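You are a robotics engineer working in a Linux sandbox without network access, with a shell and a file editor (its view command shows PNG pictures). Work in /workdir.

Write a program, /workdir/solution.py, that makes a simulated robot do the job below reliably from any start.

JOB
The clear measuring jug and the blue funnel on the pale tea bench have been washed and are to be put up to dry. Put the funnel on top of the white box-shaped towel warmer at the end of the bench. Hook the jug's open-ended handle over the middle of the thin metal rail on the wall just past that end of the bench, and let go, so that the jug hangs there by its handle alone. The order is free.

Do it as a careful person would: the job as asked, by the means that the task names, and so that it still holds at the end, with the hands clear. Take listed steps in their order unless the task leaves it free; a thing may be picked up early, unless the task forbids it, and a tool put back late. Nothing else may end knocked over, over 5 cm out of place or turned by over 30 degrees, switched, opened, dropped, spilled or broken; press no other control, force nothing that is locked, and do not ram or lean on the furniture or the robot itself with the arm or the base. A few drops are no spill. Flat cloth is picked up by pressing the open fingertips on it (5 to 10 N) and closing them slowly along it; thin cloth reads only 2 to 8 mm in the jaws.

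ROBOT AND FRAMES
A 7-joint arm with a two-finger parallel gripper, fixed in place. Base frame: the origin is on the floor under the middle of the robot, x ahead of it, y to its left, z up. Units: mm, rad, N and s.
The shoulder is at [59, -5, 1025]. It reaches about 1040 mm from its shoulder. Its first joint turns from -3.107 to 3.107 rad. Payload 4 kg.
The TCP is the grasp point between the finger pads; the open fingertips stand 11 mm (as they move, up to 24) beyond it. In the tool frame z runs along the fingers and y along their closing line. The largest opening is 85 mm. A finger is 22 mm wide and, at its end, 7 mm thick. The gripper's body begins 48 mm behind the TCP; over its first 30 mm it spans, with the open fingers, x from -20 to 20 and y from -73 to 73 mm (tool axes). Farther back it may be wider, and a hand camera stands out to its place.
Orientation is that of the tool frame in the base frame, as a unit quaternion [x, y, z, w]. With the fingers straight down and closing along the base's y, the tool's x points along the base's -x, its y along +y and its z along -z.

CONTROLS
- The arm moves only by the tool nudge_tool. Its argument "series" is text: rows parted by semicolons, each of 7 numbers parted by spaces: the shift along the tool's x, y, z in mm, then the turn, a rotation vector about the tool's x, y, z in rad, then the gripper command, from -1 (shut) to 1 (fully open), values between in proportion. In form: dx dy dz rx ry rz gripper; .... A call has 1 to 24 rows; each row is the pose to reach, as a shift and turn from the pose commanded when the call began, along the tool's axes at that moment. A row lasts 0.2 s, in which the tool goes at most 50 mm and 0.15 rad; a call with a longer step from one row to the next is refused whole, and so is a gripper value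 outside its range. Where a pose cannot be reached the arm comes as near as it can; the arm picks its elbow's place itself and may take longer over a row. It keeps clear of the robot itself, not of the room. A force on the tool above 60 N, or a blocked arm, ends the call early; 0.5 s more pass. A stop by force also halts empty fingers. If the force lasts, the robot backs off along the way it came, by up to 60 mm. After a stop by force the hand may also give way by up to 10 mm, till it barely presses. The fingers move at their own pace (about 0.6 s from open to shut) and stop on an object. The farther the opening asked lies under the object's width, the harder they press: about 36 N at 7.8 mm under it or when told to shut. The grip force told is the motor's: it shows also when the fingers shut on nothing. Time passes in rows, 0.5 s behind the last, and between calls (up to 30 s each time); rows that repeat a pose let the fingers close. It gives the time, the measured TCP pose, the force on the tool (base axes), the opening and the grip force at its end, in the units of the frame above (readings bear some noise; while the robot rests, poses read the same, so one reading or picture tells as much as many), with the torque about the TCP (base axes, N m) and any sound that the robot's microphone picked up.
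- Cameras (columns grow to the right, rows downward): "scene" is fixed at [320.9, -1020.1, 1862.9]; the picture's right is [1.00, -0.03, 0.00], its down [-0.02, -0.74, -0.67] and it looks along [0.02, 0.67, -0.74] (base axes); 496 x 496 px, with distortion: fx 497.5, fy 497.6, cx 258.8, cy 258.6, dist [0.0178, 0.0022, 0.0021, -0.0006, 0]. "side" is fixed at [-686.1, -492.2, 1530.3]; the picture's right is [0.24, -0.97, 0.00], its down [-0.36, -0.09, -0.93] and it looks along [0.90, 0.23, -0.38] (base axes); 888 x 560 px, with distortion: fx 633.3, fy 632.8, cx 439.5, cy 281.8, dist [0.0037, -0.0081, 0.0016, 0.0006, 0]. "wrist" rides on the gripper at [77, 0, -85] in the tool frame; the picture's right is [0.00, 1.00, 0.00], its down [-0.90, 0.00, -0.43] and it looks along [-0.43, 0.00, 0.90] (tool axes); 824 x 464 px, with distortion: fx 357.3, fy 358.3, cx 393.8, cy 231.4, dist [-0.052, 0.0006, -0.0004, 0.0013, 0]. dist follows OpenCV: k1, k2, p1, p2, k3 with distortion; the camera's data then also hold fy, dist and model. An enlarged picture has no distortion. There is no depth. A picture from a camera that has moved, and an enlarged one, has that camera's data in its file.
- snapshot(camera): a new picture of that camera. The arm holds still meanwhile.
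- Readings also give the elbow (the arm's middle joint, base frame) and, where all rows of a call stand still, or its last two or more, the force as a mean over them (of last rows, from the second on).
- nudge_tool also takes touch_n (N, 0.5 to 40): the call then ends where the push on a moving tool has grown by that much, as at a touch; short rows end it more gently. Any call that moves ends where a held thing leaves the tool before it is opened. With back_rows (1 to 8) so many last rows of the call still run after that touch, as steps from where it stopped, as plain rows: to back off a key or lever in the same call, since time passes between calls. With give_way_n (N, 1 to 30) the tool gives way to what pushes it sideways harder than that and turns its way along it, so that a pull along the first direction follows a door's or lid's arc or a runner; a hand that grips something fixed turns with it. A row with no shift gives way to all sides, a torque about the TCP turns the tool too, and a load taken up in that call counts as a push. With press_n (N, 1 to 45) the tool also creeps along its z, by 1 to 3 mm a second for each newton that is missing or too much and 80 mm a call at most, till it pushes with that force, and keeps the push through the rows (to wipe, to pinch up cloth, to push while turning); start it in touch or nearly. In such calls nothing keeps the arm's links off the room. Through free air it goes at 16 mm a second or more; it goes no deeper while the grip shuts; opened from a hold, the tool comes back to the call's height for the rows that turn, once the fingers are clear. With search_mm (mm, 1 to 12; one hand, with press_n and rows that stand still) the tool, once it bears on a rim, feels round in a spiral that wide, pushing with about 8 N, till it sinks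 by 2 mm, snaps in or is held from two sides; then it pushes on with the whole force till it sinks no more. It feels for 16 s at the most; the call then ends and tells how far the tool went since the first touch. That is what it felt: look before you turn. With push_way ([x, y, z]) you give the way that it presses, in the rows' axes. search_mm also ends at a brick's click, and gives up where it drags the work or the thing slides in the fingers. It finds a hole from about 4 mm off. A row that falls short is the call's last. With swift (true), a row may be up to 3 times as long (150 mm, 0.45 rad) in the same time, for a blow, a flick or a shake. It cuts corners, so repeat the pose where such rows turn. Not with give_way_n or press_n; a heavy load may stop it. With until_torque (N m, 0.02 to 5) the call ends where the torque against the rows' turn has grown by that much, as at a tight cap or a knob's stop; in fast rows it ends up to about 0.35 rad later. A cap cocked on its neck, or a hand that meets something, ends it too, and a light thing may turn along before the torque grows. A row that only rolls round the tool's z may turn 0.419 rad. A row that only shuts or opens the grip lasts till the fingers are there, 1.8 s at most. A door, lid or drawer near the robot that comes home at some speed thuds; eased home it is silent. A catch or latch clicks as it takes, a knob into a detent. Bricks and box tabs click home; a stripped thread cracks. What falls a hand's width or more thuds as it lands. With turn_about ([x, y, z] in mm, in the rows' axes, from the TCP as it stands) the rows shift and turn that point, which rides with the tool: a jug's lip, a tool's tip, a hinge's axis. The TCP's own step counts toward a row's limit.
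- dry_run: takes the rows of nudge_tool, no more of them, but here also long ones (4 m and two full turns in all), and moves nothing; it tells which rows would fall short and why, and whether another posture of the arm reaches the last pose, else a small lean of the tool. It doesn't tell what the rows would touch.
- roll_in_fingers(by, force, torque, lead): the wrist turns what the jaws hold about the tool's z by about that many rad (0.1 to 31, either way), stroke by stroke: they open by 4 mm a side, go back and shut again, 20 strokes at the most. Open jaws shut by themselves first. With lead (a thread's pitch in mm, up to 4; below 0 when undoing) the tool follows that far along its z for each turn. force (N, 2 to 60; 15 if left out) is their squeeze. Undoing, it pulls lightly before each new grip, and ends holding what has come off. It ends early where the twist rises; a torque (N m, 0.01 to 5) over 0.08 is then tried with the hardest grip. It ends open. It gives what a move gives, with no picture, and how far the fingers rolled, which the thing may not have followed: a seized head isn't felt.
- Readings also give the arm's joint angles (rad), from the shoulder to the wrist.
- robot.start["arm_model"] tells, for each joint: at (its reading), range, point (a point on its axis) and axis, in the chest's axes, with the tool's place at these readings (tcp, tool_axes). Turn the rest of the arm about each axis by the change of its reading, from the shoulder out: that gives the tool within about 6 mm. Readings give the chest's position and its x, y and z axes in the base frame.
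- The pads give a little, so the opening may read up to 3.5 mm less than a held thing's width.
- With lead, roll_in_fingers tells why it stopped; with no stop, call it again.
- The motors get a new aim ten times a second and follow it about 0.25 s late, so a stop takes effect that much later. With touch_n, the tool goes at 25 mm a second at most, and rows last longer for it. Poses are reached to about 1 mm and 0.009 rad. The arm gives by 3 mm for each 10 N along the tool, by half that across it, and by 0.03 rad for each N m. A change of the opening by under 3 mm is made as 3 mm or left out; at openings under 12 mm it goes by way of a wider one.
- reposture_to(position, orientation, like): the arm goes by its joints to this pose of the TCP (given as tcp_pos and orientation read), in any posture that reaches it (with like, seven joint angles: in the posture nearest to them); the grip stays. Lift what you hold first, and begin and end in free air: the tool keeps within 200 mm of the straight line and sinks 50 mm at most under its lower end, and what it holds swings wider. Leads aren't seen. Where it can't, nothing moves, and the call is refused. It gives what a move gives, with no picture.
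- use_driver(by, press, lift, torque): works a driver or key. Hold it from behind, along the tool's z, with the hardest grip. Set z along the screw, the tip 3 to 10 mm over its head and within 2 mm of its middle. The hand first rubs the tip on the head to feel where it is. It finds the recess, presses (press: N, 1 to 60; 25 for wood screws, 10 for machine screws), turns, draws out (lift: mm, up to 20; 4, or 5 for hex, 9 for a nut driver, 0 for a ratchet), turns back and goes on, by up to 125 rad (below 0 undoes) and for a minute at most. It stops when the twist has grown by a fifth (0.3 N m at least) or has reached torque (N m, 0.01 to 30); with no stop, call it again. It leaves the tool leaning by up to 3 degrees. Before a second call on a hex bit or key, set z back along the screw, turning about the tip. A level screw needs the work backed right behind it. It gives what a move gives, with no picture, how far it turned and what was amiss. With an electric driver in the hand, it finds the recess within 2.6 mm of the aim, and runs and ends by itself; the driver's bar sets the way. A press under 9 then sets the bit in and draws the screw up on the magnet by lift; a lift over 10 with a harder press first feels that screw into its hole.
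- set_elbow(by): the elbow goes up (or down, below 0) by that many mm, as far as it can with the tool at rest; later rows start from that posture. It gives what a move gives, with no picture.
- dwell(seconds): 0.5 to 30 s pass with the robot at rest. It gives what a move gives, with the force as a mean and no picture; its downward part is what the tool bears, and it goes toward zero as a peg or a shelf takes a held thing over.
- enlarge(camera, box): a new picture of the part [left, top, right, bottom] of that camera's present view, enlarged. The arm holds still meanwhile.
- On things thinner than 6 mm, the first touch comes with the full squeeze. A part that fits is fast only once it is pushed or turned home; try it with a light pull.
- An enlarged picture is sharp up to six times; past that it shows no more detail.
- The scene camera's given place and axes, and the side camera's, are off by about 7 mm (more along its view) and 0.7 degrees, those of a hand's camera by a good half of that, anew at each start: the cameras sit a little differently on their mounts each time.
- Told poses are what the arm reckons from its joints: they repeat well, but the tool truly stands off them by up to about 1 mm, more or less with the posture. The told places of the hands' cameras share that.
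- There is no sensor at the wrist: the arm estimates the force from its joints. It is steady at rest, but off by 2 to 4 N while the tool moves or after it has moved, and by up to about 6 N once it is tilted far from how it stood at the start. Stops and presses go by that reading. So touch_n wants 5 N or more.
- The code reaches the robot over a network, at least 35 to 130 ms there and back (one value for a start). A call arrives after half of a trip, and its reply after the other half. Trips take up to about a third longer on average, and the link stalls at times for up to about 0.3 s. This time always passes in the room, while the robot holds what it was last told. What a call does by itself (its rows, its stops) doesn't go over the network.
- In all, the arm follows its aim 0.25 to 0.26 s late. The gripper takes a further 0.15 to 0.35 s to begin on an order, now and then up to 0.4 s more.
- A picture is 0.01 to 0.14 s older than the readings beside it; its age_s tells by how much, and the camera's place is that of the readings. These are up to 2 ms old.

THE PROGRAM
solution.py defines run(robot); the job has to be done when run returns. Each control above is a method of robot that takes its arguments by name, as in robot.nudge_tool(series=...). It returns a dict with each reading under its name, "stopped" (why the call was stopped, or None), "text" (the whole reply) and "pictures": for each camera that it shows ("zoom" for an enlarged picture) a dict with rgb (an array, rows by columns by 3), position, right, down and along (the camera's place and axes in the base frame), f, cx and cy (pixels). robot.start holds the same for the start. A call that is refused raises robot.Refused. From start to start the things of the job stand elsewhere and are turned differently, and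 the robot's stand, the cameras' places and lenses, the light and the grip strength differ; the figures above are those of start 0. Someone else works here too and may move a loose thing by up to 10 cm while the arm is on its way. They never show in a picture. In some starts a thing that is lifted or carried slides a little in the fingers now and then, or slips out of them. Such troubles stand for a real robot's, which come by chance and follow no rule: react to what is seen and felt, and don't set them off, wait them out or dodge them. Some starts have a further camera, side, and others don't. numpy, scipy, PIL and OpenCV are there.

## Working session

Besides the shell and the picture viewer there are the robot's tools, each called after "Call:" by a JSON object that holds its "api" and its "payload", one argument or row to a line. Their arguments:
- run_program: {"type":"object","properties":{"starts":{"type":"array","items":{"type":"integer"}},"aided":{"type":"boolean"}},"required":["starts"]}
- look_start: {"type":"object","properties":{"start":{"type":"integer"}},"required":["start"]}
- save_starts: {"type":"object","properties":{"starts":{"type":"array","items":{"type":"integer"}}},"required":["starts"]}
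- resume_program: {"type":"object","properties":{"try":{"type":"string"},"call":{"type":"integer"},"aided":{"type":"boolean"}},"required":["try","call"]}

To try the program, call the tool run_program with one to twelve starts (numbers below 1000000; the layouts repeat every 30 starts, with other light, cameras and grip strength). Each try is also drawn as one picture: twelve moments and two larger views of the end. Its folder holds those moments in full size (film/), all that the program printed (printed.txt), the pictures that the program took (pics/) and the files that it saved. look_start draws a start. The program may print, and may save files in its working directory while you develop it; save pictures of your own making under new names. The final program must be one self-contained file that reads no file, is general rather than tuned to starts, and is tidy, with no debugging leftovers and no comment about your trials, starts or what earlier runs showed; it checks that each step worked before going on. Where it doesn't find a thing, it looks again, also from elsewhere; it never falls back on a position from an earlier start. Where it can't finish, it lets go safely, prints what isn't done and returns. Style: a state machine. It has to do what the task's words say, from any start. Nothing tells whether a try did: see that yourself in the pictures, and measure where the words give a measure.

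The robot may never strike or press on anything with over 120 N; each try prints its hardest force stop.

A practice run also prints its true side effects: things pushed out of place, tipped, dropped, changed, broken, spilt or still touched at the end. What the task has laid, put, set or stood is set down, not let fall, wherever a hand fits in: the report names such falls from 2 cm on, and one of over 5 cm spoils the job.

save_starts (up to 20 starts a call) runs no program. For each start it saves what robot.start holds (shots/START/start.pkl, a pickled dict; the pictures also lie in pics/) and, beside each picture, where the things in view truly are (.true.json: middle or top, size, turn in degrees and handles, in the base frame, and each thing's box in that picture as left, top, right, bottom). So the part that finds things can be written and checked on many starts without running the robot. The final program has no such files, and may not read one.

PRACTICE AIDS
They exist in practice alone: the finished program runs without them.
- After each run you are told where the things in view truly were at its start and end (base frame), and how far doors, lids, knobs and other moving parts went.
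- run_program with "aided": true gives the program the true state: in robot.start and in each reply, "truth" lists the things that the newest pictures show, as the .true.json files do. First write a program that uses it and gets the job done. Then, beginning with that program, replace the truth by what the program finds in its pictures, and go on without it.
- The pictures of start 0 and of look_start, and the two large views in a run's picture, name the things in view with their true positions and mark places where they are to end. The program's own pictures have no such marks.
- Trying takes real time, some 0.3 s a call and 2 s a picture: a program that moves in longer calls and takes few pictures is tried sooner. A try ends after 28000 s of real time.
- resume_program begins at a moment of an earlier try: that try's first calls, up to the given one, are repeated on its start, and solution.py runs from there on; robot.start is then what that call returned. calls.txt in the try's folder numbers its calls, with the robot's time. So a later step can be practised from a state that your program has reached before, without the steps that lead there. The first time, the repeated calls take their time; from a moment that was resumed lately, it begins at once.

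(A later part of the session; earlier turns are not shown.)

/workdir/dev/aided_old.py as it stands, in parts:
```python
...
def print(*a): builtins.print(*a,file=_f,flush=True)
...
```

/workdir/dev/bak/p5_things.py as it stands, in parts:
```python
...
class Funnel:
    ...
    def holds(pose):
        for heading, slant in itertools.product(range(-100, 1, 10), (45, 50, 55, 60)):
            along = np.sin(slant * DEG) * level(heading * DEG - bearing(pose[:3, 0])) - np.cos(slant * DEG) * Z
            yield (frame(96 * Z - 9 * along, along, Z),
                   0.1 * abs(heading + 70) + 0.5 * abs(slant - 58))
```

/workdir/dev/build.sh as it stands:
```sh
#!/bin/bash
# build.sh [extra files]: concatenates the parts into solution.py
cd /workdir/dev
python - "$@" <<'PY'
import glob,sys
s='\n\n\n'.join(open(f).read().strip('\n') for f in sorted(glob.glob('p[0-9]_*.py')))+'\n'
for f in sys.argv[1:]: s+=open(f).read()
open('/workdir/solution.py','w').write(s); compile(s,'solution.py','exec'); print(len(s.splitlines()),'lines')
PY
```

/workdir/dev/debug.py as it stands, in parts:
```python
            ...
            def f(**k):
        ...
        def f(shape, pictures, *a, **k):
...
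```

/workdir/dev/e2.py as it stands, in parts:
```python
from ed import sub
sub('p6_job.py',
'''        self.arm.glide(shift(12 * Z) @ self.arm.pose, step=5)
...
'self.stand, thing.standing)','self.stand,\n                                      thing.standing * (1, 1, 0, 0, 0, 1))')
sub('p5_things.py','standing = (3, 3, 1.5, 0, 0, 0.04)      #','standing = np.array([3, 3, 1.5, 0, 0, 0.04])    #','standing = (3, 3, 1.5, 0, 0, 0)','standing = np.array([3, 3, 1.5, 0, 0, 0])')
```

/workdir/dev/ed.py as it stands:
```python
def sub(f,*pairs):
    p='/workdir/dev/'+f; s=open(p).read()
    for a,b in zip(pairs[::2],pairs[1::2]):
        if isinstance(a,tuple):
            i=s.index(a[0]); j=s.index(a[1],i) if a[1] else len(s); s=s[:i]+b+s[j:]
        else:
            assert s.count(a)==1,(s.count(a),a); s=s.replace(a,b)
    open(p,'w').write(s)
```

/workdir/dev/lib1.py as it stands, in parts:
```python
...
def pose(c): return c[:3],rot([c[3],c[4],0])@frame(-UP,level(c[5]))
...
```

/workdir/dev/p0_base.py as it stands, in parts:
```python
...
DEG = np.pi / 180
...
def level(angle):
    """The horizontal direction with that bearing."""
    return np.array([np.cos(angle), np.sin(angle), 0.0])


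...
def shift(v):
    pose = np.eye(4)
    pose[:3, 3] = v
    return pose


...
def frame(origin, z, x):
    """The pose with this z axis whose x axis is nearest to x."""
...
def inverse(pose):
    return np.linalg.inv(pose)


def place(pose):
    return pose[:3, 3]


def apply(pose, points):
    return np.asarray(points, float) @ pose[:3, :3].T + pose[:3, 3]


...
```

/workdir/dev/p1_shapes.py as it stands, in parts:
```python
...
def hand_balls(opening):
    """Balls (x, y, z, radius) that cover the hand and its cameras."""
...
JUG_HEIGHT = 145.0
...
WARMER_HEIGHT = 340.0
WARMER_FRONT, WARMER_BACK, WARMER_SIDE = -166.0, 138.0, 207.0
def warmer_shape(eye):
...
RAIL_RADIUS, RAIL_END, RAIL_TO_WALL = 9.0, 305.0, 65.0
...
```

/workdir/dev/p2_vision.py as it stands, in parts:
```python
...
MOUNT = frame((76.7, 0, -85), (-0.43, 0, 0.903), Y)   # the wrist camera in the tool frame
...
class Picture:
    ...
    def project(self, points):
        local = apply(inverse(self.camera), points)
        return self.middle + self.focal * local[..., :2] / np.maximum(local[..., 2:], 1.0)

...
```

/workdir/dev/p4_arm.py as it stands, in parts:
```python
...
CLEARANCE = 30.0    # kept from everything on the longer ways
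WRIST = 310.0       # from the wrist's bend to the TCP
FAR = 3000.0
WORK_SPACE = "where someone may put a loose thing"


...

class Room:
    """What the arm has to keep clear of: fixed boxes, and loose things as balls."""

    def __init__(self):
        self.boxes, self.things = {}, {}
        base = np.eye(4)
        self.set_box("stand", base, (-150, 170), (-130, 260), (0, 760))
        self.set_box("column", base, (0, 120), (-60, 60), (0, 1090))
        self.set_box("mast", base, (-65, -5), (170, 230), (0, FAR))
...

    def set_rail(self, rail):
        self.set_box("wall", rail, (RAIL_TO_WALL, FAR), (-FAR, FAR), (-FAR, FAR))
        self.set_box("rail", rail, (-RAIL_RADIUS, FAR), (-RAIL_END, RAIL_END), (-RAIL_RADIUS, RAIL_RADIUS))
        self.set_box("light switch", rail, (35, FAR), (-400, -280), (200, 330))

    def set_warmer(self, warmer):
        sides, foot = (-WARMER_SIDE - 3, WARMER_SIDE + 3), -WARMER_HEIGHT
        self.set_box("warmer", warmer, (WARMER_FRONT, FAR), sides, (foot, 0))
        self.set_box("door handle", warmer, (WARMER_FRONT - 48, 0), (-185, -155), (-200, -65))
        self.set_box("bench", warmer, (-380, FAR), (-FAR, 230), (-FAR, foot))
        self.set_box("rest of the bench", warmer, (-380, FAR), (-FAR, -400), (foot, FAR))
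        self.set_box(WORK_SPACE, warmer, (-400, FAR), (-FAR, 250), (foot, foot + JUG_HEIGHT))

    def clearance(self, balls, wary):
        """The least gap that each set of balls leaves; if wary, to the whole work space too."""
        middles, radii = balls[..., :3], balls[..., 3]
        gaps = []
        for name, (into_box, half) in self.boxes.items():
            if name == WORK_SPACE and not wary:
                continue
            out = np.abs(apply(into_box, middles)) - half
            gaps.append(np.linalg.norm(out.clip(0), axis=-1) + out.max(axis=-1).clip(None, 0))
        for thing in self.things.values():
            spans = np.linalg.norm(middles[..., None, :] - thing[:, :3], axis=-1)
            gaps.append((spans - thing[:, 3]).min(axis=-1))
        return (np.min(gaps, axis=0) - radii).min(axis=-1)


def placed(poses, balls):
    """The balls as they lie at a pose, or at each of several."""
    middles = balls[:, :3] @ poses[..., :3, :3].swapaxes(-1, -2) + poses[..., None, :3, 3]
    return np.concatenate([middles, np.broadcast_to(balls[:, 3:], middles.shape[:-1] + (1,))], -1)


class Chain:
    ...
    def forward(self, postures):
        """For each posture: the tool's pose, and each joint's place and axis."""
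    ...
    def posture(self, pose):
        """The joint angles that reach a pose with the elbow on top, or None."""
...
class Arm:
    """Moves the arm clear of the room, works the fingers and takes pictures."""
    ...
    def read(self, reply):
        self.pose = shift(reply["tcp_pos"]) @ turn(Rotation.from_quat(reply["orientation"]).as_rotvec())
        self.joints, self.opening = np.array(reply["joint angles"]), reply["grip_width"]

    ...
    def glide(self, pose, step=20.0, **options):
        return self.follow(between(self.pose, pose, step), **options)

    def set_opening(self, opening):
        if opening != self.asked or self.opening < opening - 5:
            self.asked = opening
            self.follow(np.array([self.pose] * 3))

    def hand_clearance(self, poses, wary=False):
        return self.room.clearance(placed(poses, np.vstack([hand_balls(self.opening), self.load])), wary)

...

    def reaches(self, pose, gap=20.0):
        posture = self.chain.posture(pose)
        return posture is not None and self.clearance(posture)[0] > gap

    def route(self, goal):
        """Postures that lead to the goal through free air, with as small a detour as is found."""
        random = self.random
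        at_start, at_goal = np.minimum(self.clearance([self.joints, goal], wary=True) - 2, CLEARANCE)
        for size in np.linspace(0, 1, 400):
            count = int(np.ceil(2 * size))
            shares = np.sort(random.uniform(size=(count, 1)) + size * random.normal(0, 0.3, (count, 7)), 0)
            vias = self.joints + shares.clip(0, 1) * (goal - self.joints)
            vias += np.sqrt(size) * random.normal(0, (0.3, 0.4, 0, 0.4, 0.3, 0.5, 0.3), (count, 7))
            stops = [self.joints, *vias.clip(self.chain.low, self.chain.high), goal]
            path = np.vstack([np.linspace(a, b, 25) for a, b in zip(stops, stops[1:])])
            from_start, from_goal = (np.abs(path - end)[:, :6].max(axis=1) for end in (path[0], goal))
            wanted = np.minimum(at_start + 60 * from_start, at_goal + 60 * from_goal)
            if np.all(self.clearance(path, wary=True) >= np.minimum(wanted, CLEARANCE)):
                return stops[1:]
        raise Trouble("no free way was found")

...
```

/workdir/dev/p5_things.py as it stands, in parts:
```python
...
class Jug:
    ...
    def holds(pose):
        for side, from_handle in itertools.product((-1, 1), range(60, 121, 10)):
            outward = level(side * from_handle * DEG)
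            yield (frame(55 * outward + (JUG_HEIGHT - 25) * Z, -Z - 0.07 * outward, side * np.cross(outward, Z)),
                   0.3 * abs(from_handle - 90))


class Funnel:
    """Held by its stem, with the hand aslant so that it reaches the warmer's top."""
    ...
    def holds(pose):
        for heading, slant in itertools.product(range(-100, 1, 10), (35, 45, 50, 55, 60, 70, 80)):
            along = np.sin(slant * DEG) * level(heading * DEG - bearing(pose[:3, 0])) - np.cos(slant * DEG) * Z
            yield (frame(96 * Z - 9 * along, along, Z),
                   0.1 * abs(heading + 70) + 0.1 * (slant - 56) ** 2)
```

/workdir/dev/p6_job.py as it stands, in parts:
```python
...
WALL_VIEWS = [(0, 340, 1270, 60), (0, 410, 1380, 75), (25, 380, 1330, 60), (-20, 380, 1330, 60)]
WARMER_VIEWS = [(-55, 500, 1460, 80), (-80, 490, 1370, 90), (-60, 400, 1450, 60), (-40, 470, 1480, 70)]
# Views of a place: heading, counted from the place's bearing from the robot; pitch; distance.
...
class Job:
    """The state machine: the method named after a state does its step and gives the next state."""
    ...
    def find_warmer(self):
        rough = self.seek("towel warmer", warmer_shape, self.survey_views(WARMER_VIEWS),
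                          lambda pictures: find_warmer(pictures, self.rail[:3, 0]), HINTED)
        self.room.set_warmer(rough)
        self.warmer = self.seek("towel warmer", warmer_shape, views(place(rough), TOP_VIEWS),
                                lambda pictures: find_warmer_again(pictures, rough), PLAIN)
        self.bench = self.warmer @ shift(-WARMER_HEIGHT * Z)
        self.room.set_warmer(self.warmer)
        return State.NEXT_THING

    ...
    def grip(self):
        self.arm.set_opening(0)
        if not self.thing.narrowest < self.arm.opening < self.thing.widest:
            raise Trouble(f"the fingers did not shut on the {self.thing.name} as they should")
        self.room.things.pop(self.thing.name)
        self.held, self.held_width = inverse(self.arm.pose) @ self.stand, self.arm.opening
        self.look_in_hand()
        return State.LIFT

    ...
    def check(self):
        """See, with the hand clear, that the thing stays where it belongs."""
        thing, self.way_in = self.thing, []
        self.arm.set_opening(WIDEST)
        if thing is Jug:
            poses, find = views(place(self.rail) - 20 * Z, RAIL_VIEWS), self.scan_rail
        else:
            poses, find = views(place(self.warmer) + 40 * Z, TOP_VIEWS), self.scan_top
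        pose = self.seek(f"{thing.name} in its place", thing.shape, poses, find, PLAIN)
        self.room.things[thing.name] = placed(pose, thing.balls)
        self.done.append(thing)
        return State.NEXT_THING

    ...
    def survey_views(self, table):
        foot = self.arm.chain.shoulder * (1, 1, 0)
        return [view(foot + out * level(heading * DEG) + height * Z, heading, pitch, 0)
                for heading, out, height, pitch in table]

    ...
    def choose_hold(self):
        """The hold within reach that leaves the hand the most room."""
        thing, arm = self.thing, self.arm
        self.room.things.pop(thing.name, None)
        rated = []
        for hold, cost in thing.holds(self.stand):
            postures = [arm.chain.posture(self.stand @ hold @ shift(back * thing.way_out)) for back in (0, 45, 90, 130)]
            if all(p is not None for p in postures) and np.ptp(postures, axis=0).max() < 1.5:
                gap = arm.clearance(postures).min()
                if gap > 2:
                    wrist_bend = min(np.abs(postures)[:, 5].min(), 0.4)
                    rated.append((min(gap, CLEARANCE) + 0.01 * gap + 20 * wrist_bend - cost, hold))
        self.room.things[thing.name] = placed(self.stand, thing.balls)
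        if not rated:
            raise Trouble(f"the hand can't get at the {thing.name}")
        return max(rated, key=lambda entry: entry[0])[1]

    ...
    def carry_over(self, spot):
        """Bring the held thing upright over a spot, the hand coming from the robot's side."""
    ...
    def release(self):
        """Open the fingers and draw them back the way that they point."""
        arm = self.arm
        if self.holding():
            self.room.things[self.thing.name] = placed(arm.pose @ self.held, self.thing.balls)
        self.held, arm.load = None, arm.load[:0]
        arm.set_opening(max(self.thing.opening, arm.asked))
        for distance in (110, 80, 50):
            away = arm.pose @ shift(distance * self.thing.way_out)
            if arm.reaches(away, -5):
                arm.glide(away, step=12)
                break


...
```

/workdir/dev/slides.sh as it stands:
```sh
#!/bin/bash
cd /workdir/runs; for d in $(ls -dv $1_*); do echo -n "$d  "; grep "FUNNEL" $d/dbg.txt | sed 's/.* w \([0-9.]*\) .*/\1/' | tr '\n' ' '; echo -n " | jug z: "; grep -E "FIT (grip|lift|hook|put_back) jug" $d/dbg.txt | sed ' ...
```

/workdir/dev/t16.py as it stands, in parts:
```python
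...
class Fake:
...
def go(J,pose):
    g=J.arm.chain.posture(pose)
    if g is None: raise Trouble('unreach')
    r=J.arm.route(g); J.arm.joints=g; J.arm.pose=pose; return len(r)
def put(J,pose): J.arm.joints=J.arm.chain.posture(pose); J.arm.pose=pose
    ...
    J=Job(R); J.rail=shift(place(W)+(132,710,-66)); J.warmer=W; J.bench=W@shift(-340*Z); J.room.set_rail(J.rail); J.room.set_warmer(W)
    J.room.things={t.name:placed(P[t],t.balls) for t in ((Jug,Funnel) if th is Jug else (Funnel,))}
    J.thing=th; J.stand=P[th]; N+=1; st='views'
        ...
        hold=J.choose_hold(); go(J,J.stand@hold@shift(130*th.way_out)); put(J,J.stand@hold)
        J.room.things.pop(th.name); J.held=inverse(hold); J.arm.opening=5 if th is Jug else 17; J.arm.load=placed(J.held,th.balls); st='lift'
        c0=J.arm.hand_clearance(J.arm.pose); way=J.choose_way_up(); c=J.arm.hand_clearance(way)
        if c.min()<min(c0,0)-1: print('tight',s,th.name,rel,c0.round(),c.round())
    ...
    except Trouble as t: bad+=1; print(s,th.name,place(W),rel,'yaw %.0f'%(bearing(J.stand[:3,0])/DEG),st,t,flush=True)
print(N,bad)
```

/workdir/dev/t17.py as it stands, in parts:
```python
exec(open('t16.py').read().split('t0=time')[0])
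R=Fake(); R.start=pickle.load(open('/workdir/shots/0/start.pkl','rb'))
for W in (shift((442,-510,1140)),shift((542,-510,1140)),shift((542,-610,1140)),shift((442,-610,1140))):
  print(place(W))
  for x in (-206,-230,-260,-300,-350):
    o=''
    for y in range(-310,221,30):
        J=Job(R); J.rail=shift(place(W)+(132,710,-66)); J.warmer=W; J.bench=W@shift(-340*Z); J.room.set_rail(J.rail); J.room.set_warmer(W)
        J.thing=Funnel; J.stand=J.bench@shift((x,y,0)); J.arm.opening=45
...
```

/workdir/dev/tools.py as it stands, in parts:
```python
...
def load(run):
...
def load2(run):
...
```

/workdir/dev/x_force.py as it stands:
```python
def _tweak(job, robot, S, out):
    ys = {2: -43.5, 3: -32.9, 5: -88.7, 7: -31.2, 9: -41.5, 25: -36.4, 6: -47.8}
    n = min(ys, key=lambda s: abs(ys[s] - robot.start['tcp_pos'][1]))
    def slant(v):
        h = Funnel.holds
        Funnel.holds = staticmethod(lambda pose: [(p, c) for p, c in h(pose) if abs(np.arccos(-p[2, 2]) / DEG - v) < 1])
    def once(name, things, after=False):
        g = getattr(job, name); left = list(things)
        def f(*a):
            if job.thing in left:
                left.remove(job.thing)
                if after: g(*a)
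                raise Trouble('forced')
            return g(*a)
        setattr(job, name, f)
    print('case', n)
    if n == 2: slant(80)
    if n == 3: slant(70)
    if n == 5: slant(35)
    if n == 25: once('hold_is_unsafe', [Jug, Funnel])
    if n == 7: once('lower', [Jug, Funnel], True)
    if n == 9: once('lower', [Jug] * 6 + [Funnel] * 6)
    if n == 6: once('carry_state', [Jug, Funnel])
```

View /workdir/runs/017_start9/film.png

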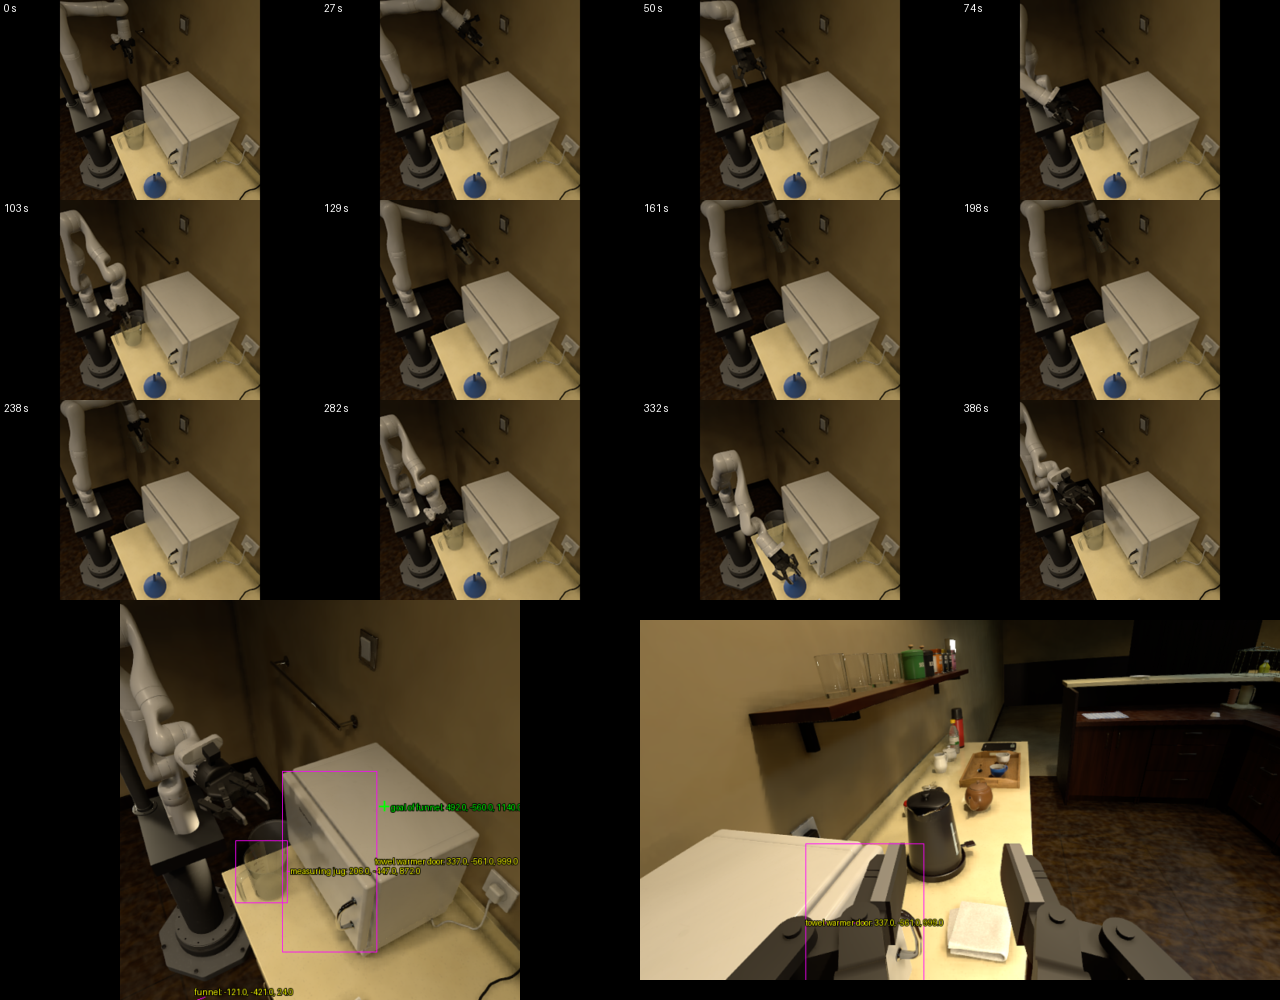

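```bash
cd /workdir/dev && cat > e3.py <<'E'
from ed import sub
sub('p4_arm.py',
'''WORK_SPACE = "where someone may put a loose thing"
''','',
('''class Room:''','''    def set_rail'''),'''class Box:
    """A solid block, given by its extent in a frame."""

    def __init__(self, pose, xs, ys, zs):
        low, high = np.transpose([xs, ys, zs])
        self.into, self.half = inverse(pose @ shift((low + high) / 2)), (high - low) / 2

    def distance(self, points):
        out = np.abs(apply(self.into, points)) - self.half
        return np.linalg.norm(out.clip(0), axis=-1) + out.max(axis=-1).clip(None, 0)


class Lump:
    """A loose thing, as the balls that cover it."""

    def __init__(self, pose, balls):
        self.middles, self.radii = apply(pose, balls[:, :3]), balls[:, 3]

    def distance(self, points):
        return (np.linalg.norm(points[..., None, :] - self.middles, axis=-1) - self.radii).min(axis=-1)


class Room:
    """What the arm has to keep clear of."""

    def __init__(self):
        base = np.eye(4)
        self.solids = {
            "stand": Box(base, (-150, 170), (-130, 260), (0, 760)),
            "column": Box(base, (0, 120), (-60, 60), (0, 1090)),
            "mast": Box(base, (-65, -5), (170, 230), (0, FAR)),
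            # Until they are seen, the wall and the bench count as being close by.
            "wall": Box(base, (565, FAR), (-FAR, FAR), (0, FAR)),
            "bench": Box(base, (0, FAR), (-FAR, -260), (0, 1220)),
        }
        self.work_space = self.solids["bench"]      # where someone may put a loose thing

''',
('''    def set_rail''','''def placed'''),'''    def set_rail(self, rail):
        self.solids.update({
            "wall": Box(rail, (RAIL_TO_WALL, FAR), (-FAR, FAR), (-FAR, FAR)),
            "rail": Box(rail, (-RAIL_RADIUS, FAR), (-RAIL_END, RAIL_END), (-RAIL_RADIUS, RAIL_RADIUS)),
            "light switch": Box(rail, (35, FAR), (-400, -280), (200, 330)),
        })

    def set_warmer(self, warmer):
        sides, foot = (-WARMER_SIDE - 3, WARMER_SIDE + 3), -WARMER_HEIGHT
        self.solids.update({
            "warmer": Box(warmer, (WARMER_FRONT, FAR), sides, (foot, 0)),
            "door handle": Box(warmer, (WARMER_FRONT - 48, 0), (-185, -155), (-200, -65)),
            "bench": Box(warmer, (-380, FAR), (-FAR, 230), (-FAR, foot)),
            "rest of the bench": Box(warmer, (-380, FAR), (-FAR, -400), (foot, FAR)),
        })
        self.work_space = Box(warmer, (-400, FAR), (-FAR, 250), (foot, foot + JUG_HEIGHT))

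    def set_thing(self, thing, pose):
        self.solids[thing.name] = Lump(pose, thing.balls)

    def drop_thing(self, thing):
        self.solids.pop(thing.name, None)

    def gaps(self, balls):
        """The gap that each set of balls leaves to each solid, and lastly to the work space."""
        return np.stack([(body.distance(balls[..., :3]) - balls[..., 3]).min(axis=-1)
                         for body in (*self.solids.values(), self.work_space)], axis=-1)

    def clearance(self, balls):
        """The least gap that each set of balls leaves to anything solid."""
        return self.gaps(balls)[..., :-1].min(axis=-1)


'''.replace('drop_thing','forget_thing'),
('''    def hand_clearance''','''    def reaches'''),'''    def hand_at(self, poses):
        """The balls that cover the hand and its load at each pose."""
        return placed(poses, np.vstack([hand_balls(self.opening), self.load]))

    def arm_at(self, postures):
        """The balls that cover the whole arm and its load in each posture."""
        tools, points, _ = self.chain.forward(postures)
        links = np.concatenate([np.linspace(points[:, 2], points[:, 3], 4, axis=1),
                                np.linspace(points[:, 3], points[:, 5], 6, axis=1)], axis=1)
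        return np.concatenate([self.hand_at(tools), np.insert(links, 3, LINK_RADIUS, -1)], axis=1)

''',
'self.clearance(posture)[0] > gap','self.room.clearance(self.arm_at(posture))[0] > gap',
'''        """Postures that lead to the goal through free air, with as small a detour as is found."""''',
'''        """Postures that lead to the goal through free air, with as small a detour as is found.

        What is close at either end of the way may be close only near that end.
        """''',
'np.minimum(self.clearance([self.joints, goal], wary=True) - 2, CLEARANCE)','self.room.gaps(self.arm_at([self.joints, goal])) - 2',
'(np.abs(path - end)[:, :6].max(axis=1) for end','(np.abs(path - end)[:, :6].max(axis=1)[:, None] for end',
'self.clearance(path, wary=True)','self.room.gaps(self.arm_at(path))',
'FAR = 3000.0','LINK_RADIUS = 60.0\nFAR = 3000.0')
sub('p6_job.py',
'self.room.things.pop(self.thing.name)','self.room.forget_thing(self.thing)',
'''        self.room.things[thing.name] = placed(pose, thing.balls)
        self.done''','''        self.room.set_thing(thing, pose)
        self.done''',
'self.room.things[thing.name] = placed(pose, thing.balls)','self.room.set_thing(thing, pose)',
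'self.room.things.pop(thing.name, None)','self.room.forget_thing(thing)',
'arm.clearance(postures)','self.room.clearance(arm.arm_at(postures))',
'self.room.things[thing.name] = placed(self.stand, thing.balls)','self.room.set_thing(thing, self.stand)',
'arm.hand_clearance(way)','self.room.clearance(arm.hand_at(way))',
'self.room.things[self.thing.name] = placed(arm.pose @ self.held, self.thing.balls)','self.room.set_thing(self.thing, arm.pose @ self.held)',
'        self.room.set_warmer(rough)\n','')
sub('p5_things.py','(35, 45,','(45,')
sub('t16.py',"J.room.things={t.name:placed(P[t],t.balls) for t in ((Jug,Funnel) if th is Jug else (Funnel,))}","[J.room.set_thing(t,P[t]) for t in ((Jug,Funnel) if th is Jug else (Funnel,))]",
"J.room.things.pop(th.name)","J.room.forget_thing(th); J.arm.hand_clearance=lambda p:J.room.clearance(J.arm.hand_at(p))",
"r=J.arm.route(g);","t=time.process_time(); r=J.arm.route(g); TT.append(time.process_time()-t);","N=0;","N=0; TT=[];","print(N,bad)","print(N,bad,np.percentile(TT,[50,90,99,100]))")
E
cp p*.py bak/ && (python e3.py || cp bak/p*.py .) && ./build.sh debug.py; grep -n "room.things\|hand_clearance\|wary" p*.py
cat > t18.py <<'E'
exec(open('t16.py').read().split('t0=time')[0])
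R=Fake(); R.start=pickle.load(open('/workdir/shots/0/start.pkl','rb'))
P=load2('016_start4')[4]['P']; J=Job(R); J.room.set_rail(shift((574,150,1074)))
Ws=[shift((x,y,1140)) for x in (442,492,542) for y in (-510,-560,-610)]
pts=warmer_shape(np.zeros(3))[:,:3]; res=[]
for v in itertools.product(range(-75,-29,5),range(380,620,40),(1450,1490),(50,55,60,65,70)):
    T=J.survey_views([v])[0]; P.camera=T@MOUNT; f=[]
    for W in Ws:
        u,w=P.project(apply(W,pts)).round().astype(int).T; s=(u>=0)&(u<824)&(w>=0)&(w<460); s&=~P.hand[w*s,u*s]; f.append(s.reshape(5,20).mean(1).min()+s.mean())
    if min(f)>1.1 and J.arm.reaches(T,40): res.append((round(min(f),2),v))
for h in range(-75,-29,5): print(sorted([r for r in res if r[1][0]==h],reverse=True)[:3])
for W in Ws:
    J=Job(R); J.room.set_rail(shift(place(W)+(132,710,-66))); J.room.set_warmer(W); J.thing=Funnel; o=[]
    for hold,c in list(Funnel.holds(np.eye(4)))[:6]:
        J.held=inverse(hold); J.arm.load=placed(J.held,Funnel.balls); J.arm.opening=17; J.arm.travel=lambda p:o.append(J.arm.chain.posture(p)[3].round(1))
        try: J.carry_over(W)
        except Trouble: o.append(-9)
    print(place(W),np.array(o))
E
export OMP_NUM_THREADS=1; (python t16.py 1 > /tmp/a.txt &  python t18.py 2; wait); tail -n 25 /tmp/a.txt
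```

```text
1231 lines
[]
[(np.float64(1.42), (-70, 420, 1490, 70)), (np.float64(1.14), (-70, 420, 1490, 65)), (np.float64(1.12), (-70, 460, 1490, 70))]
[(np.float64(1.48), (-65, 420, 1490, 70)), (np.float64(1.47), (-65, 420, 1490, 65)), (np.float64(1.4), (-65, 460, 1490, 70))]
[(np.float64(1.58), (-60, 420, 1490, 65)), (np.float64(1.57), (-60, 460, 1490, 70)), (np.float64(1.42), (-60, 420, 1490, 70))]
[(np.float64(1.63), (-55, 420, 1490, 65)), (np.float64(1.57), (-55, 460, 1490, 70)), (np.float64(1.42), (-55, 420, 1490, 70))]
[(np.float64(1.64), (-50, 460, 1490, 70)), (np.float64(1.64), (-50, 420, 1490, 65)), (np.float64(1.47), (-50, 420, 1490, 70))]
[(np.float64(1.67), (-45, 420, 1490, 65)), (np.float64(1.66), (-45, 420, 1450, 65)), (np.float64(1.64), (-45, 460, 1490, 70))]
[(np.float64(1.66), (-40, 420, 1490, 70)), (np.float64(1.63), (-40, 420, 1490, 65)), (np.float64(1.59), (-40, 420, 1450, 65))]
[(np.float64(1.6), (-35, 380, 1490, 65)), (np.float64(1.59), (-35, 380, 1490, 70)), (np.float64(1.58), (-35, 420, 1490, 70))]
[(np.float64(1.56), (-30, 380, 1490, 70)), (np.float64(1.44), (-30, 380, 1490, 65)), (np.float64(1.39), (-30, 380, 1450, 70))]
[ 442. -510. 1140.] [1.1 1.2 1.3 1.5 1.7 1.8]
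[ 442. -560. 1140.] [0.9 1.1 1.2 1.3 1.6 1.7]
[ 442. -610. 1140.] [0.7 0.9 1.1 1.2 1.4 1.6]
[ 492. -510. 1140.] [0.9 1.1 1.2 1.4 1.6 1.8]
[ 492. -560. 1140.] [0.8 0.9 1.1 1.2 1.5 1.6]
[ 492. -610. 1140.] [0.5 0.7 0.9 1.1 1.3 1.5]
[ 542. -510. 1140.] [0.8 1.  1.1 1.3 1.5 1.7]
[ 542. -560. 1140.] [0.6 0.8 1.  1.1 1.4 1.6]
[ 542. -610. 1140.] [-9.   0.5  0.8  1.   1.2  1.4]
18 jug [ 442. -560. 1140.] [-296.34   14.59 -340.  ] yaw -54 carry no free way was found
131 1 [0.01 0.76 2.39 2.73]
```

```bash
cd /workdir/dev && python - <<'E'
from ed import sub
sub('p5_things.py','(45, 50,','(50,')
sub('p4_arm.py','np.linspace(0, 1, 400)','np.linspace(0, 1, 1500)')
sub('p6_job.py',('WARMER_VIEWS = ','\n'),'WARMER_VIEWS = [(-35, 400, 1470, 67), (-62, 430, 1480, 67), (-45, 460, 1480, 70), (-55, 380, 1450, 60)]')
sub('t17.py','(-206,-230,-260,-300,-350)','(-206,-350)')
E
./build.sh debug.py x_force.py; export OMP_NUM_THREADS=1; (python t16.py 3 > /tmp/a.txt &  python t17.py 2; wait); tail -n 25 /tmp/a.txt; sed -i 's/slant(35)/slant(50)/' x_force.py;  ./build.sh debug.py x_force.py
```

```text
1256 lines
[ 442. -510. 1140.]
-206 ..................
-350 ..................
[ 542. -510. 1140.]
-206 ..................
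-350 ..................
[ 542. -610. 1140.]
-206 ..................
-350 ..................
[ 442. -610. 1140.]
-206 ..................
-350 ..................
19 jug [ 442. -510. 1140.] [-295.49    9.25 -340.  ] yaw -125 carry no free way was found
12 funnel [ 492. -560. 1140.] [-210.03 -257.44 -340.  ] yaw 0 views 1 views
23 jug [ 442. -510. 1140.] [-236.68  124.71 -340.  ] yaw -79 carry no free way was found
94 3 [0.03 1.13 6.11 7.91]
1256 lines
```

Call:
{"api": "run_program", "payload": {
  "starts": [5,9],
  "aided": true
}}

```text
start 5: the program ran to its end; ended at 343 s after 149 calls; force stops 0; side effects: none; picture: runs/018_start5/film.png
truly, at the start (base frame, mm): funnel middle [214.0, -770.0, 862.0], turned 84.0 degrees; towel warmer top top [492.0, -610.0, 1140.0], turned -90.0 degrees; measuring jug middle [239.0, -499.0, 872.0], turned 23.0 degrees; cloth rail bar top [624.0, 100.0, 1083.0], turned -90.0 degrees; light switch rocker middle [676.0, -240.0, 1343.0], turned to 7.0 degrees (shut -7.0, open 7.0)
truly, at the end (base frame, mm): funnel middle [456.0, -639.0, 1202.0], turned 86.0 degrees; towel warmer top top [492.0, -610.0, 1140.0], turned -90.0 degrees; measuring jug middle [600.0, 102.0, 997.0], turned 1.0 degrees; cloth rail bar top [624.0, 100.0, 1083.0], turned -90.0 degrees; towel warmer door middle [337.0, -611.0, 999.0], turned to -0.0 degrees (shut 0.0, open 110.0); light switch rocker middle [676.0, -240.0, 1343.0], turned to 7.0 degrees (shut -7.0, open 7.0)
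truly, parts that move: light switch rocker turns from -7 (shut) to 7 (open) degrees: 7 at the start, 7 to 7 on the way, 7 at the end; towel warmer door turns from 0 (shut) to 110 (open) degrees: -0 at the start, -0 to -0 on the way, -0 at the end; towel warmer switch turns from -7 (shut) to 7 (open) degrees: -7 at the start, -7 to -7 on the way, -7 at the end; towel chest top drawer slides from 0 (shut) to 370 (open) mm: 0 at the start, 0 to 0 on the way, 0 at the end
case 5
CARRY_TO_WARMER: the held thing left the tool; the commanded pose is now the measured one
LOCATE: the funnel was not seen
LOCATE: the funnel was not seen
LOCATE: the funnel was not seen
LOCATE: the funnel was not seen
LOCATE: the funnel was not seen
The jug hangs on the rail and the funnel is on the warmer.

start 9: the program ran to its end; ended at 408 s after 177 calls; force stops 0; side effects: none; picture: runs/018_start9/film.png
truly, at the start (base frame, mm): funnel middle [216.0, -723.0, 862.0], turned 46.0 degrees; towel warmer top top [492.0, -560.0, 1140.0], turned -90.0 degrees; measuring jug middle [209.0, -445.0, 872.0], turned -170.0 degrees; cloth rail bar top [624.0, 150.0, 1083.0], turned -90.0 degrees; light switch rocker middle [676.0, -190.0, 1343.0], turned to 7.0 degrees (shut -7.0, open 7.0)
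truly, at the end (base frame, mm): funnel middle [212.0, -725.0, 862.0], turned 38.0 degrees; towel warmer top top [492.0, -560.0, 1140.0], turned -90.0 degrees; measuring jug middle [205.0, -445.0, 872.0], turned -170.0 degrees; cloth rail bar top [624.0, 150.0, 1083.0], turned -90.0 degrees; towel warmer door middle [337.0, -561.0, 999.0], turned to 0.0 degrees (shut 0.0, open 110.0); towel warmer switch middle [338.0, -710.0, 834.0], turned to -7.0 degrees (shut -7.0, open 7.0); white guest towel middle [224.0, -910.0, 812.0], its own corners [[278.0, -972.0, 803.0], [281.0, -967.0, 809.0], [303.0, -953.0, 807.0], [279.0, -974.0, 819.0]], 29% lying open; towel chest top drawer middle [315.0, -640.0, 646.0], slid to 0.0 (shut 0.0, open 370.0)
truly, parts that move: light switch rocker turns from -7 (shut) to 7 (open) degrees: 7 at the start, 7 to 7 on the way, 7 at the end; towel warmer door turns from 0 (shut) to 110 (open) degrees: 0 at the start, 0 to 0 on the way, 0 at the end; towel warmer switch turns from -7 (shut) to 7 (open) degrees: -7 at the start, -7 to -7 on the way, -7 at the end; towel chest top drawer slides from 0 (shut) to 370 (open) mm: 0 at the start, 0 to 0 on the way, 0 at the end
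case 9
HOOK: forced
HOOK: forced
HOOK: forced
HOOK: forced
HOOK: forced
HOOK: forced
SET_DOWN: forced
SET_DOWN: forced
SET_DOWN: forced
SET_DOWN: forced
SET_DOWN: forced
SET_DOWN: forced
Not done: the jug is not hung on the rail; the funnel is not on the towel warmer
```

```bash
cd /workdir/runs; awk '/STATE grip/{n++} n>=2' 018_start5/dbg.txt | head -26 | cut -c1-190; ../dev/slides.sh 018; ../dev/slides.sh 017
```

```text
STATE grip 183.4
    nudge 185.2 [209.5, -774.1, 900.8] [-1.64, 0.89, -0.22, 1.36, -1.11, 0.25, 1.52] w 17.8 F [0.3, -2.4, 1.3]  
    PIC 30 ('jug', [600.0, 102.0, 997.0], 1.0, 38) ('nel', [215.0, -770.0, 863.0], 84.0, 0)
  FUNNEL in tool [-29.7  -6.2  23.9] tilt 0 w 17.8 [800.0, 925.0]
STATE lift 185.2
    nudge 186.9 [201.0, -774.8, 944.4] [-1.58, 0.82, -0.09, 1.33, -1.03, 0.37, 1.37] w 17.5 F [-0.3, -1.6, -0.5]  
    PIC 31 ('jug', [600.0, 102.0, 997.0], 1.0, 38) ('nel', [206.0, -770.0, 901.0], 83.0, 2)
  FUNNEL in tool [-34.3  -6.4  26.9] tilt 2 w 17.5 [836.0, 967.0]
    nudge 188.3 [191.9, -773.8, 988.0] [-1.53, 0.76, 0.03, 1.29, -0.99, 0.48, 1.26] w 17.5 F [0.1, -1.9, -0.5]  
    PIC 32 ('jug', [600.0, 102.0, 997.0], 1.0, 38) ('nel', [197.0, -770.0, 945.0], 83.0, 2)
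  FUNNEL in tool [-33.3  -6.   27.2] tilt 2 w 17.5 [879.0, 1010.0]
    nudge 189.6 [183.5, -774.2, 1020.1] [-1.52, 0.72, 0.09, 1.25, -0.94, 0.56, 1.18] w 17.5 F [0.1, -2.8, -1.5]  
    PIC 33 ('jug', [600.0, 102.0, 997.0], 1.0, 38) ('nel', [188.0, -770.0, 977.0], 83.0, 2)
  FUNNEL in tool [-34.   -5.6  27. ] tilt 2 w 17.5 [911.0, 1042.0]
STATE carry_to_warmer 189.6
    repos 193.8 [171.2, -761.4, 1309.5] [-1.41, 0.38, 0.09, 1.28, -0.77, 0.21, 1.15] w 17.5 F [0.8, -3.0, -0.3]  dq 0.03
    repos 196.1 [388.0, -693.7, 1306.0] [-1.18, 0.44, 0.05, 1.01, -0.4, 0.62, 0.59] w 17.5 F [0.0, -1.3, 0.1]  dq 0.01
    repos 198.2 [476.0, -620.5, 1296.8] [-1.0, 0.49, 0.01, 0.8, -0.1, 0.93, 0.14] w 0.0 F [1.0, -0.7, 0.6] the held thing left the tool; the commanded pose is now the measured o dq 0.13
TROUBLE carry_to_warmer the held thing left the tool; the commanded pose is now the measured one
STATE recover 198.2
    nudge 200.1 [473.4, -622.6, 1297.3] [-1.01, 0.49, 0.02, 0.8, -0.1, 0.93, 0.15] w 45.1 F [-0.4, -1.2, 0.4]  
    nudge 202.7 [444.8, -582.2, 1395.6] [-1.01, 0.49, 0.03, 0.45, -0.1, 1.28, 0.12] w 45.1 F [0.5, -1.5, -0.5]  
STATE locate 202.7
    nudge 204.5 [444.8, -582.1, 1395.6] [-1.01, 0.49, 0.03, 0.45, -0.1, 1.28, 0.12] w 85.0 F [0.4, -1.0, -0.5]  
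    repos 207.8 [192.6, -443.9, 1250.6] [-1.1, -0.05, 0.05, 1.44, 0.2, 1.17, -0.34] w 85.0 F [-0.2, -1.0, 1.6]  dq 0.06
    PIC 34 ('jug', [600.0, 102.0, 997.0], 1.0, 38) ('nel', [456.0, -639.0, 1202.0], 86.0, 0)
018_start5  17.8 17.5 17.5 17.5  | jug z: 126 126 127 125 125 128 132 138  ref 1
018_start9  18.1 18.1 18.1 18.1 18.1 18.1 18.1 18.1 18.1 18.1 18.1 18.1  | jug z: 124 124 121 121 122 123 122 122 123 123 122 122 123 122 123 122 122 122 122 122 122 123 121 121  ref 1
017_start2  17.7 17.7 17.7 17.7 16.8 16.8  | jug z: 126 125 126 126 128 128 128 127  ref 0
017_start3  17.6 17.6 17.6 17.6 17.2 17.2  | jug z: 126 126 125 126 126 126 126 123  ref 0
017_start5  17.8 17.8 17.8 17.8 17.8 17.8 17.8 17.8 17.8 17.8 17.8 16.4 17.8 17.8 17.8 17.8 17.8 17.8 17.8 17.8 17.8 17.8 17.8 17.5 17.8 17.5 17.5 17.5 17.5 17.5  | jug z: 126 126 126 126 125 125 125 126  ref 0
017_start6  18.2 18.2 18.2 18.2 18.2 18.2 18.2 18.2 18.2 18.2 18.2 18.2  | jug z: 123 125 123 125 125 123 123 123 125 126 123 123 123 123  ref 0
017_start7  17.8 17.8 17.8 17.8 17.8 17.8 17.8 17.8  | jug z: 126 126 126 126 123 124 126 124 124 124 126 124  ref 1
017_start9  18.1 18.1 18.1 18.1 18.1 18.1 18.1 18.1 18.1 18.1  | jug z: 123 122 122 122 124 123 124 124 123 124 124 123 124 124 123 123 124 123 124 124 123 124 125 125  ref 0
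017_start25  17.6 15.5 15.5 15.5 17.6 17.6 17.6 17.6 16.9 16.9  | jug z: 123 122 122 124 121 121 120 121 127 127 126 125  ref 0
```

```bash
cd /workdir/dev && cat > x_grip.py <<'E'


def run(robot):
    arm = Arm(robot, Room())
    def truth():
        r = robot.enlarge(camera='wrist', box=[0, 0, 824, 464])
        t = [t for t in r['truth'] if t['name'] == 'funnel'][0]
        return np.array(t['centre']) - 10 * level(t['yaw'] * DEG), t['tilt']
    c0, _ = truth(); p0 = arm.pose.copy(); res = {}
    for k in range(45):
        W = (0, 12.2, 13.8)[k % 3]
        c, tilt = truth()
        if tilt > 10 or np.linalg.norm(c - c0) > 60: print('lost', k); break
        arm.glide(shift(c - c0) @ p0); arm.set_opening(W); w = [arm.opening]
        try:
            for v in ((-20, 0, 75), (-20, 90, 75), (-20, -40, 75), (0, 0, 60)):
                arm.glide(shift(v) @ p0, 15); w.append(arm.opening)
            c, _ = truth()
            arm.glide(shift((c0 - c)[2] * Z) @ arm.pose, 12)
        except Trouble as t: w.append(0)
        res.setdefault(W, []).extend([round(float(-d), 1) for d in np.diff(w) if d < -0.15])
        arm.set_opening(45)
    print(res)
E
./build.sh x_grip.py
```

```text
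1187 lines
```

Call:
{"api": "resume_program", "payload": {
  "try": "012_start4",
  "call": 87,
  "aided": true
}}

```text
start 4: the program crashed; ended at 322 s after 79 calls; force stops 0; side effects: funnel is still touched; funnel was dropped, not set down; funnel was let fall 7 cm into its place; picture: runs/019_start4/film.png
truly, at the start (base frame, mm): funnel middle [186.0, -672.0, 862.0], turned -17.0 degrees; towel warmer top top [442.0, -560.0, 1140.0], turned -90.0 degrees; measuring jug middle [182.0, -424.0, 872.0], turned 75.0 degrees; cloth rail bar top [574.0, 150.0, 1083.0], turned -90.0 degrees; light switch rocker middle [626.0, -190.0, 1343.0], turned to 7.0 degrees (shut -7.0, open 7.0)
truly, at the end (base frame, mm): funnel middle [126.0, -681.0, 860.0], turned -30.0 degrees; towel warmer top top [442.0, -560.0, 1140.0], turned -90.0 degrees; measuring jug middle [550.0, 149.0, 997.0], turned -3.0 degrees; cloth rail bar top [574.0, 150.0, 1083.0], turned -90.0 degrees; towel warmer switch middle [288.0, -710.0, 834.0], turned to -7.0 degrees (shut -7.0, open 7.0); towel warmer door middle [287.0, -561.0, 999.0], turned to 0.0 degrees (shut 0.0, open 110.0); white guest towel middle [174.0, -910.0, 812.0], its own corners [[228.0, -972.0, 803.0], [231.0, -967.0, 809.0], [253.0, -953.0, 807.0], [229.0, -974.0, 819.0]], 29% lying open; towel chest top drawer middle [265.0, -640.0, 646.0], slid to 0.0 (shut 0.0, open 370.0)
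truly, parts that move: light switch rocker turns from -7 (shut) to 7 (open) degrees: 7 at the start, 7 to 7 on the way, 7 at the end; towel warmer switch turns from -7 (shut) to 7 (open) degrees: -7 at the start, -7 to -7 on the way, -7 at the end; towel warmer door turns from 0 (shut) to 110 (open) degrees: 0 at the start, 0 to 0 on the way, 0 at the end; towel chest top drawer slides from 0 (shut) to 370 (open) mm: 0 at the start, 0 to 0 on the way, 0 at the end
Traceback (most recent call last):
  File "solution.py", line 1178, in run
    arm.glide(shift(c - c0) @ p0); arm.set_opening(W); w = [arm.opening]
    ~~~~~~~~~^^^^^^^^^^^^^^^^^^^^
  File "solution.py", line 654, in glide
    return self.follow(between(self.pose, pose, step), **options)
           ~~~~~~~~~~~^^^^^^^^^^^^^^^^^^^^^^^^^^^^^^^^^^^^^^^^^^^
  File "solution.py", line 650, in follow
    raise Trouble("the arm fell short")
<run_path>.Trouble: the arm fell short
```

Call:
{"api": "resume_program", "payload": {
  "try": "013_start26",
  "call": 91,
  "aided": true
}}

```text
start 26: the program ran to its end; ended at 743 s after 379 calls; force stops 0; side effects: funnel was dropped, not set down; funnel was let fall 6 cm into its place; picture: runs/020_start26/film.png
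truly, at the start (base frame, mm): funnel middle [148.0, -695.0, 862.0], turned 91.0 degrees; towel warmer top top [442.0, -560.0, 1140.0], turned -90.0 degrees; measuring jug middle [166.0, -428.0, 872.0], turned -132.0 degrees; cloth rail bar top [574.0, 150.0, 1083.0], turned -90.0 degrees; light switch rocker middle [626.0, -190.0, 1343.0], turned to 7.0 degrees (shut -7.0, open 7.0)
truly, at the end (base frame, mm): funnel middle [167.0, -601.0, 862.0], turned 98.0 degrees; towel warmer top top [442.0, -560.0, 1140.0], turned -90.0 degrees; measuring jug middle [550.0, 149.0, 997.0], turned -1.0 degrees; cloth rail bar top [574.0, 150.0, 1083.0], turned -90.0 degrees; towel warmer door middle [287.0, -561.0, 999.0], turned to 0.0 degrees (shut 0.0, open 110.0); towel warmer switch middle [288.0, -710.0, 834.0], turned to -7.0 degrees (shut -7.0, open 7.0); white guest towel middle [174.0, -910.0, 812.0], its own corners [[228.0, -972.0, 803.0], [231.0, -967.0, 809.0], [253.0, -953.0, 807.0], [229.0, -974.0, 819.0]], 29% lying open; towel chest top drawer middle [265.0, -640.0, 646.0], slid to 0.0 (shut 0.0, open 370.0)
truly, parts that move: light switch rocker turns from -7 (shut) to 7 (open) degrees: 7 at the start, 7 to 7 on the way, 7 at the end; towel warmer switch turns from -7 (shut) to 7 (open) degrees: -7 at the start, -7 to -7 on the way, -7 at the end; towel warmer door turns from 0 (shut) to 110 (open) degrees: 0 at the start, 0 to 0 on the way, 0 at the end; towel chest top drawer slides from 0 (shut) to 370 (open) mm: 0 at the start, 0 to 0 on the way, 0 at the end
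lost 42
{0: [0.5, 0.6, 0.3, 0.8, 0.8, 0.8, 1.6, 0.3, 0.5], 12.2: [0.8, 17.6, 3.1, 17.6, 0.8, 0.5, 2.8, 14.8, 17.6], 13.8: [0.5, 0.8, 17.6, 0.5, 17.6, 0.3, 0.3, 2.5, 17.6, 17.9, 0.3, 17.6]}
```

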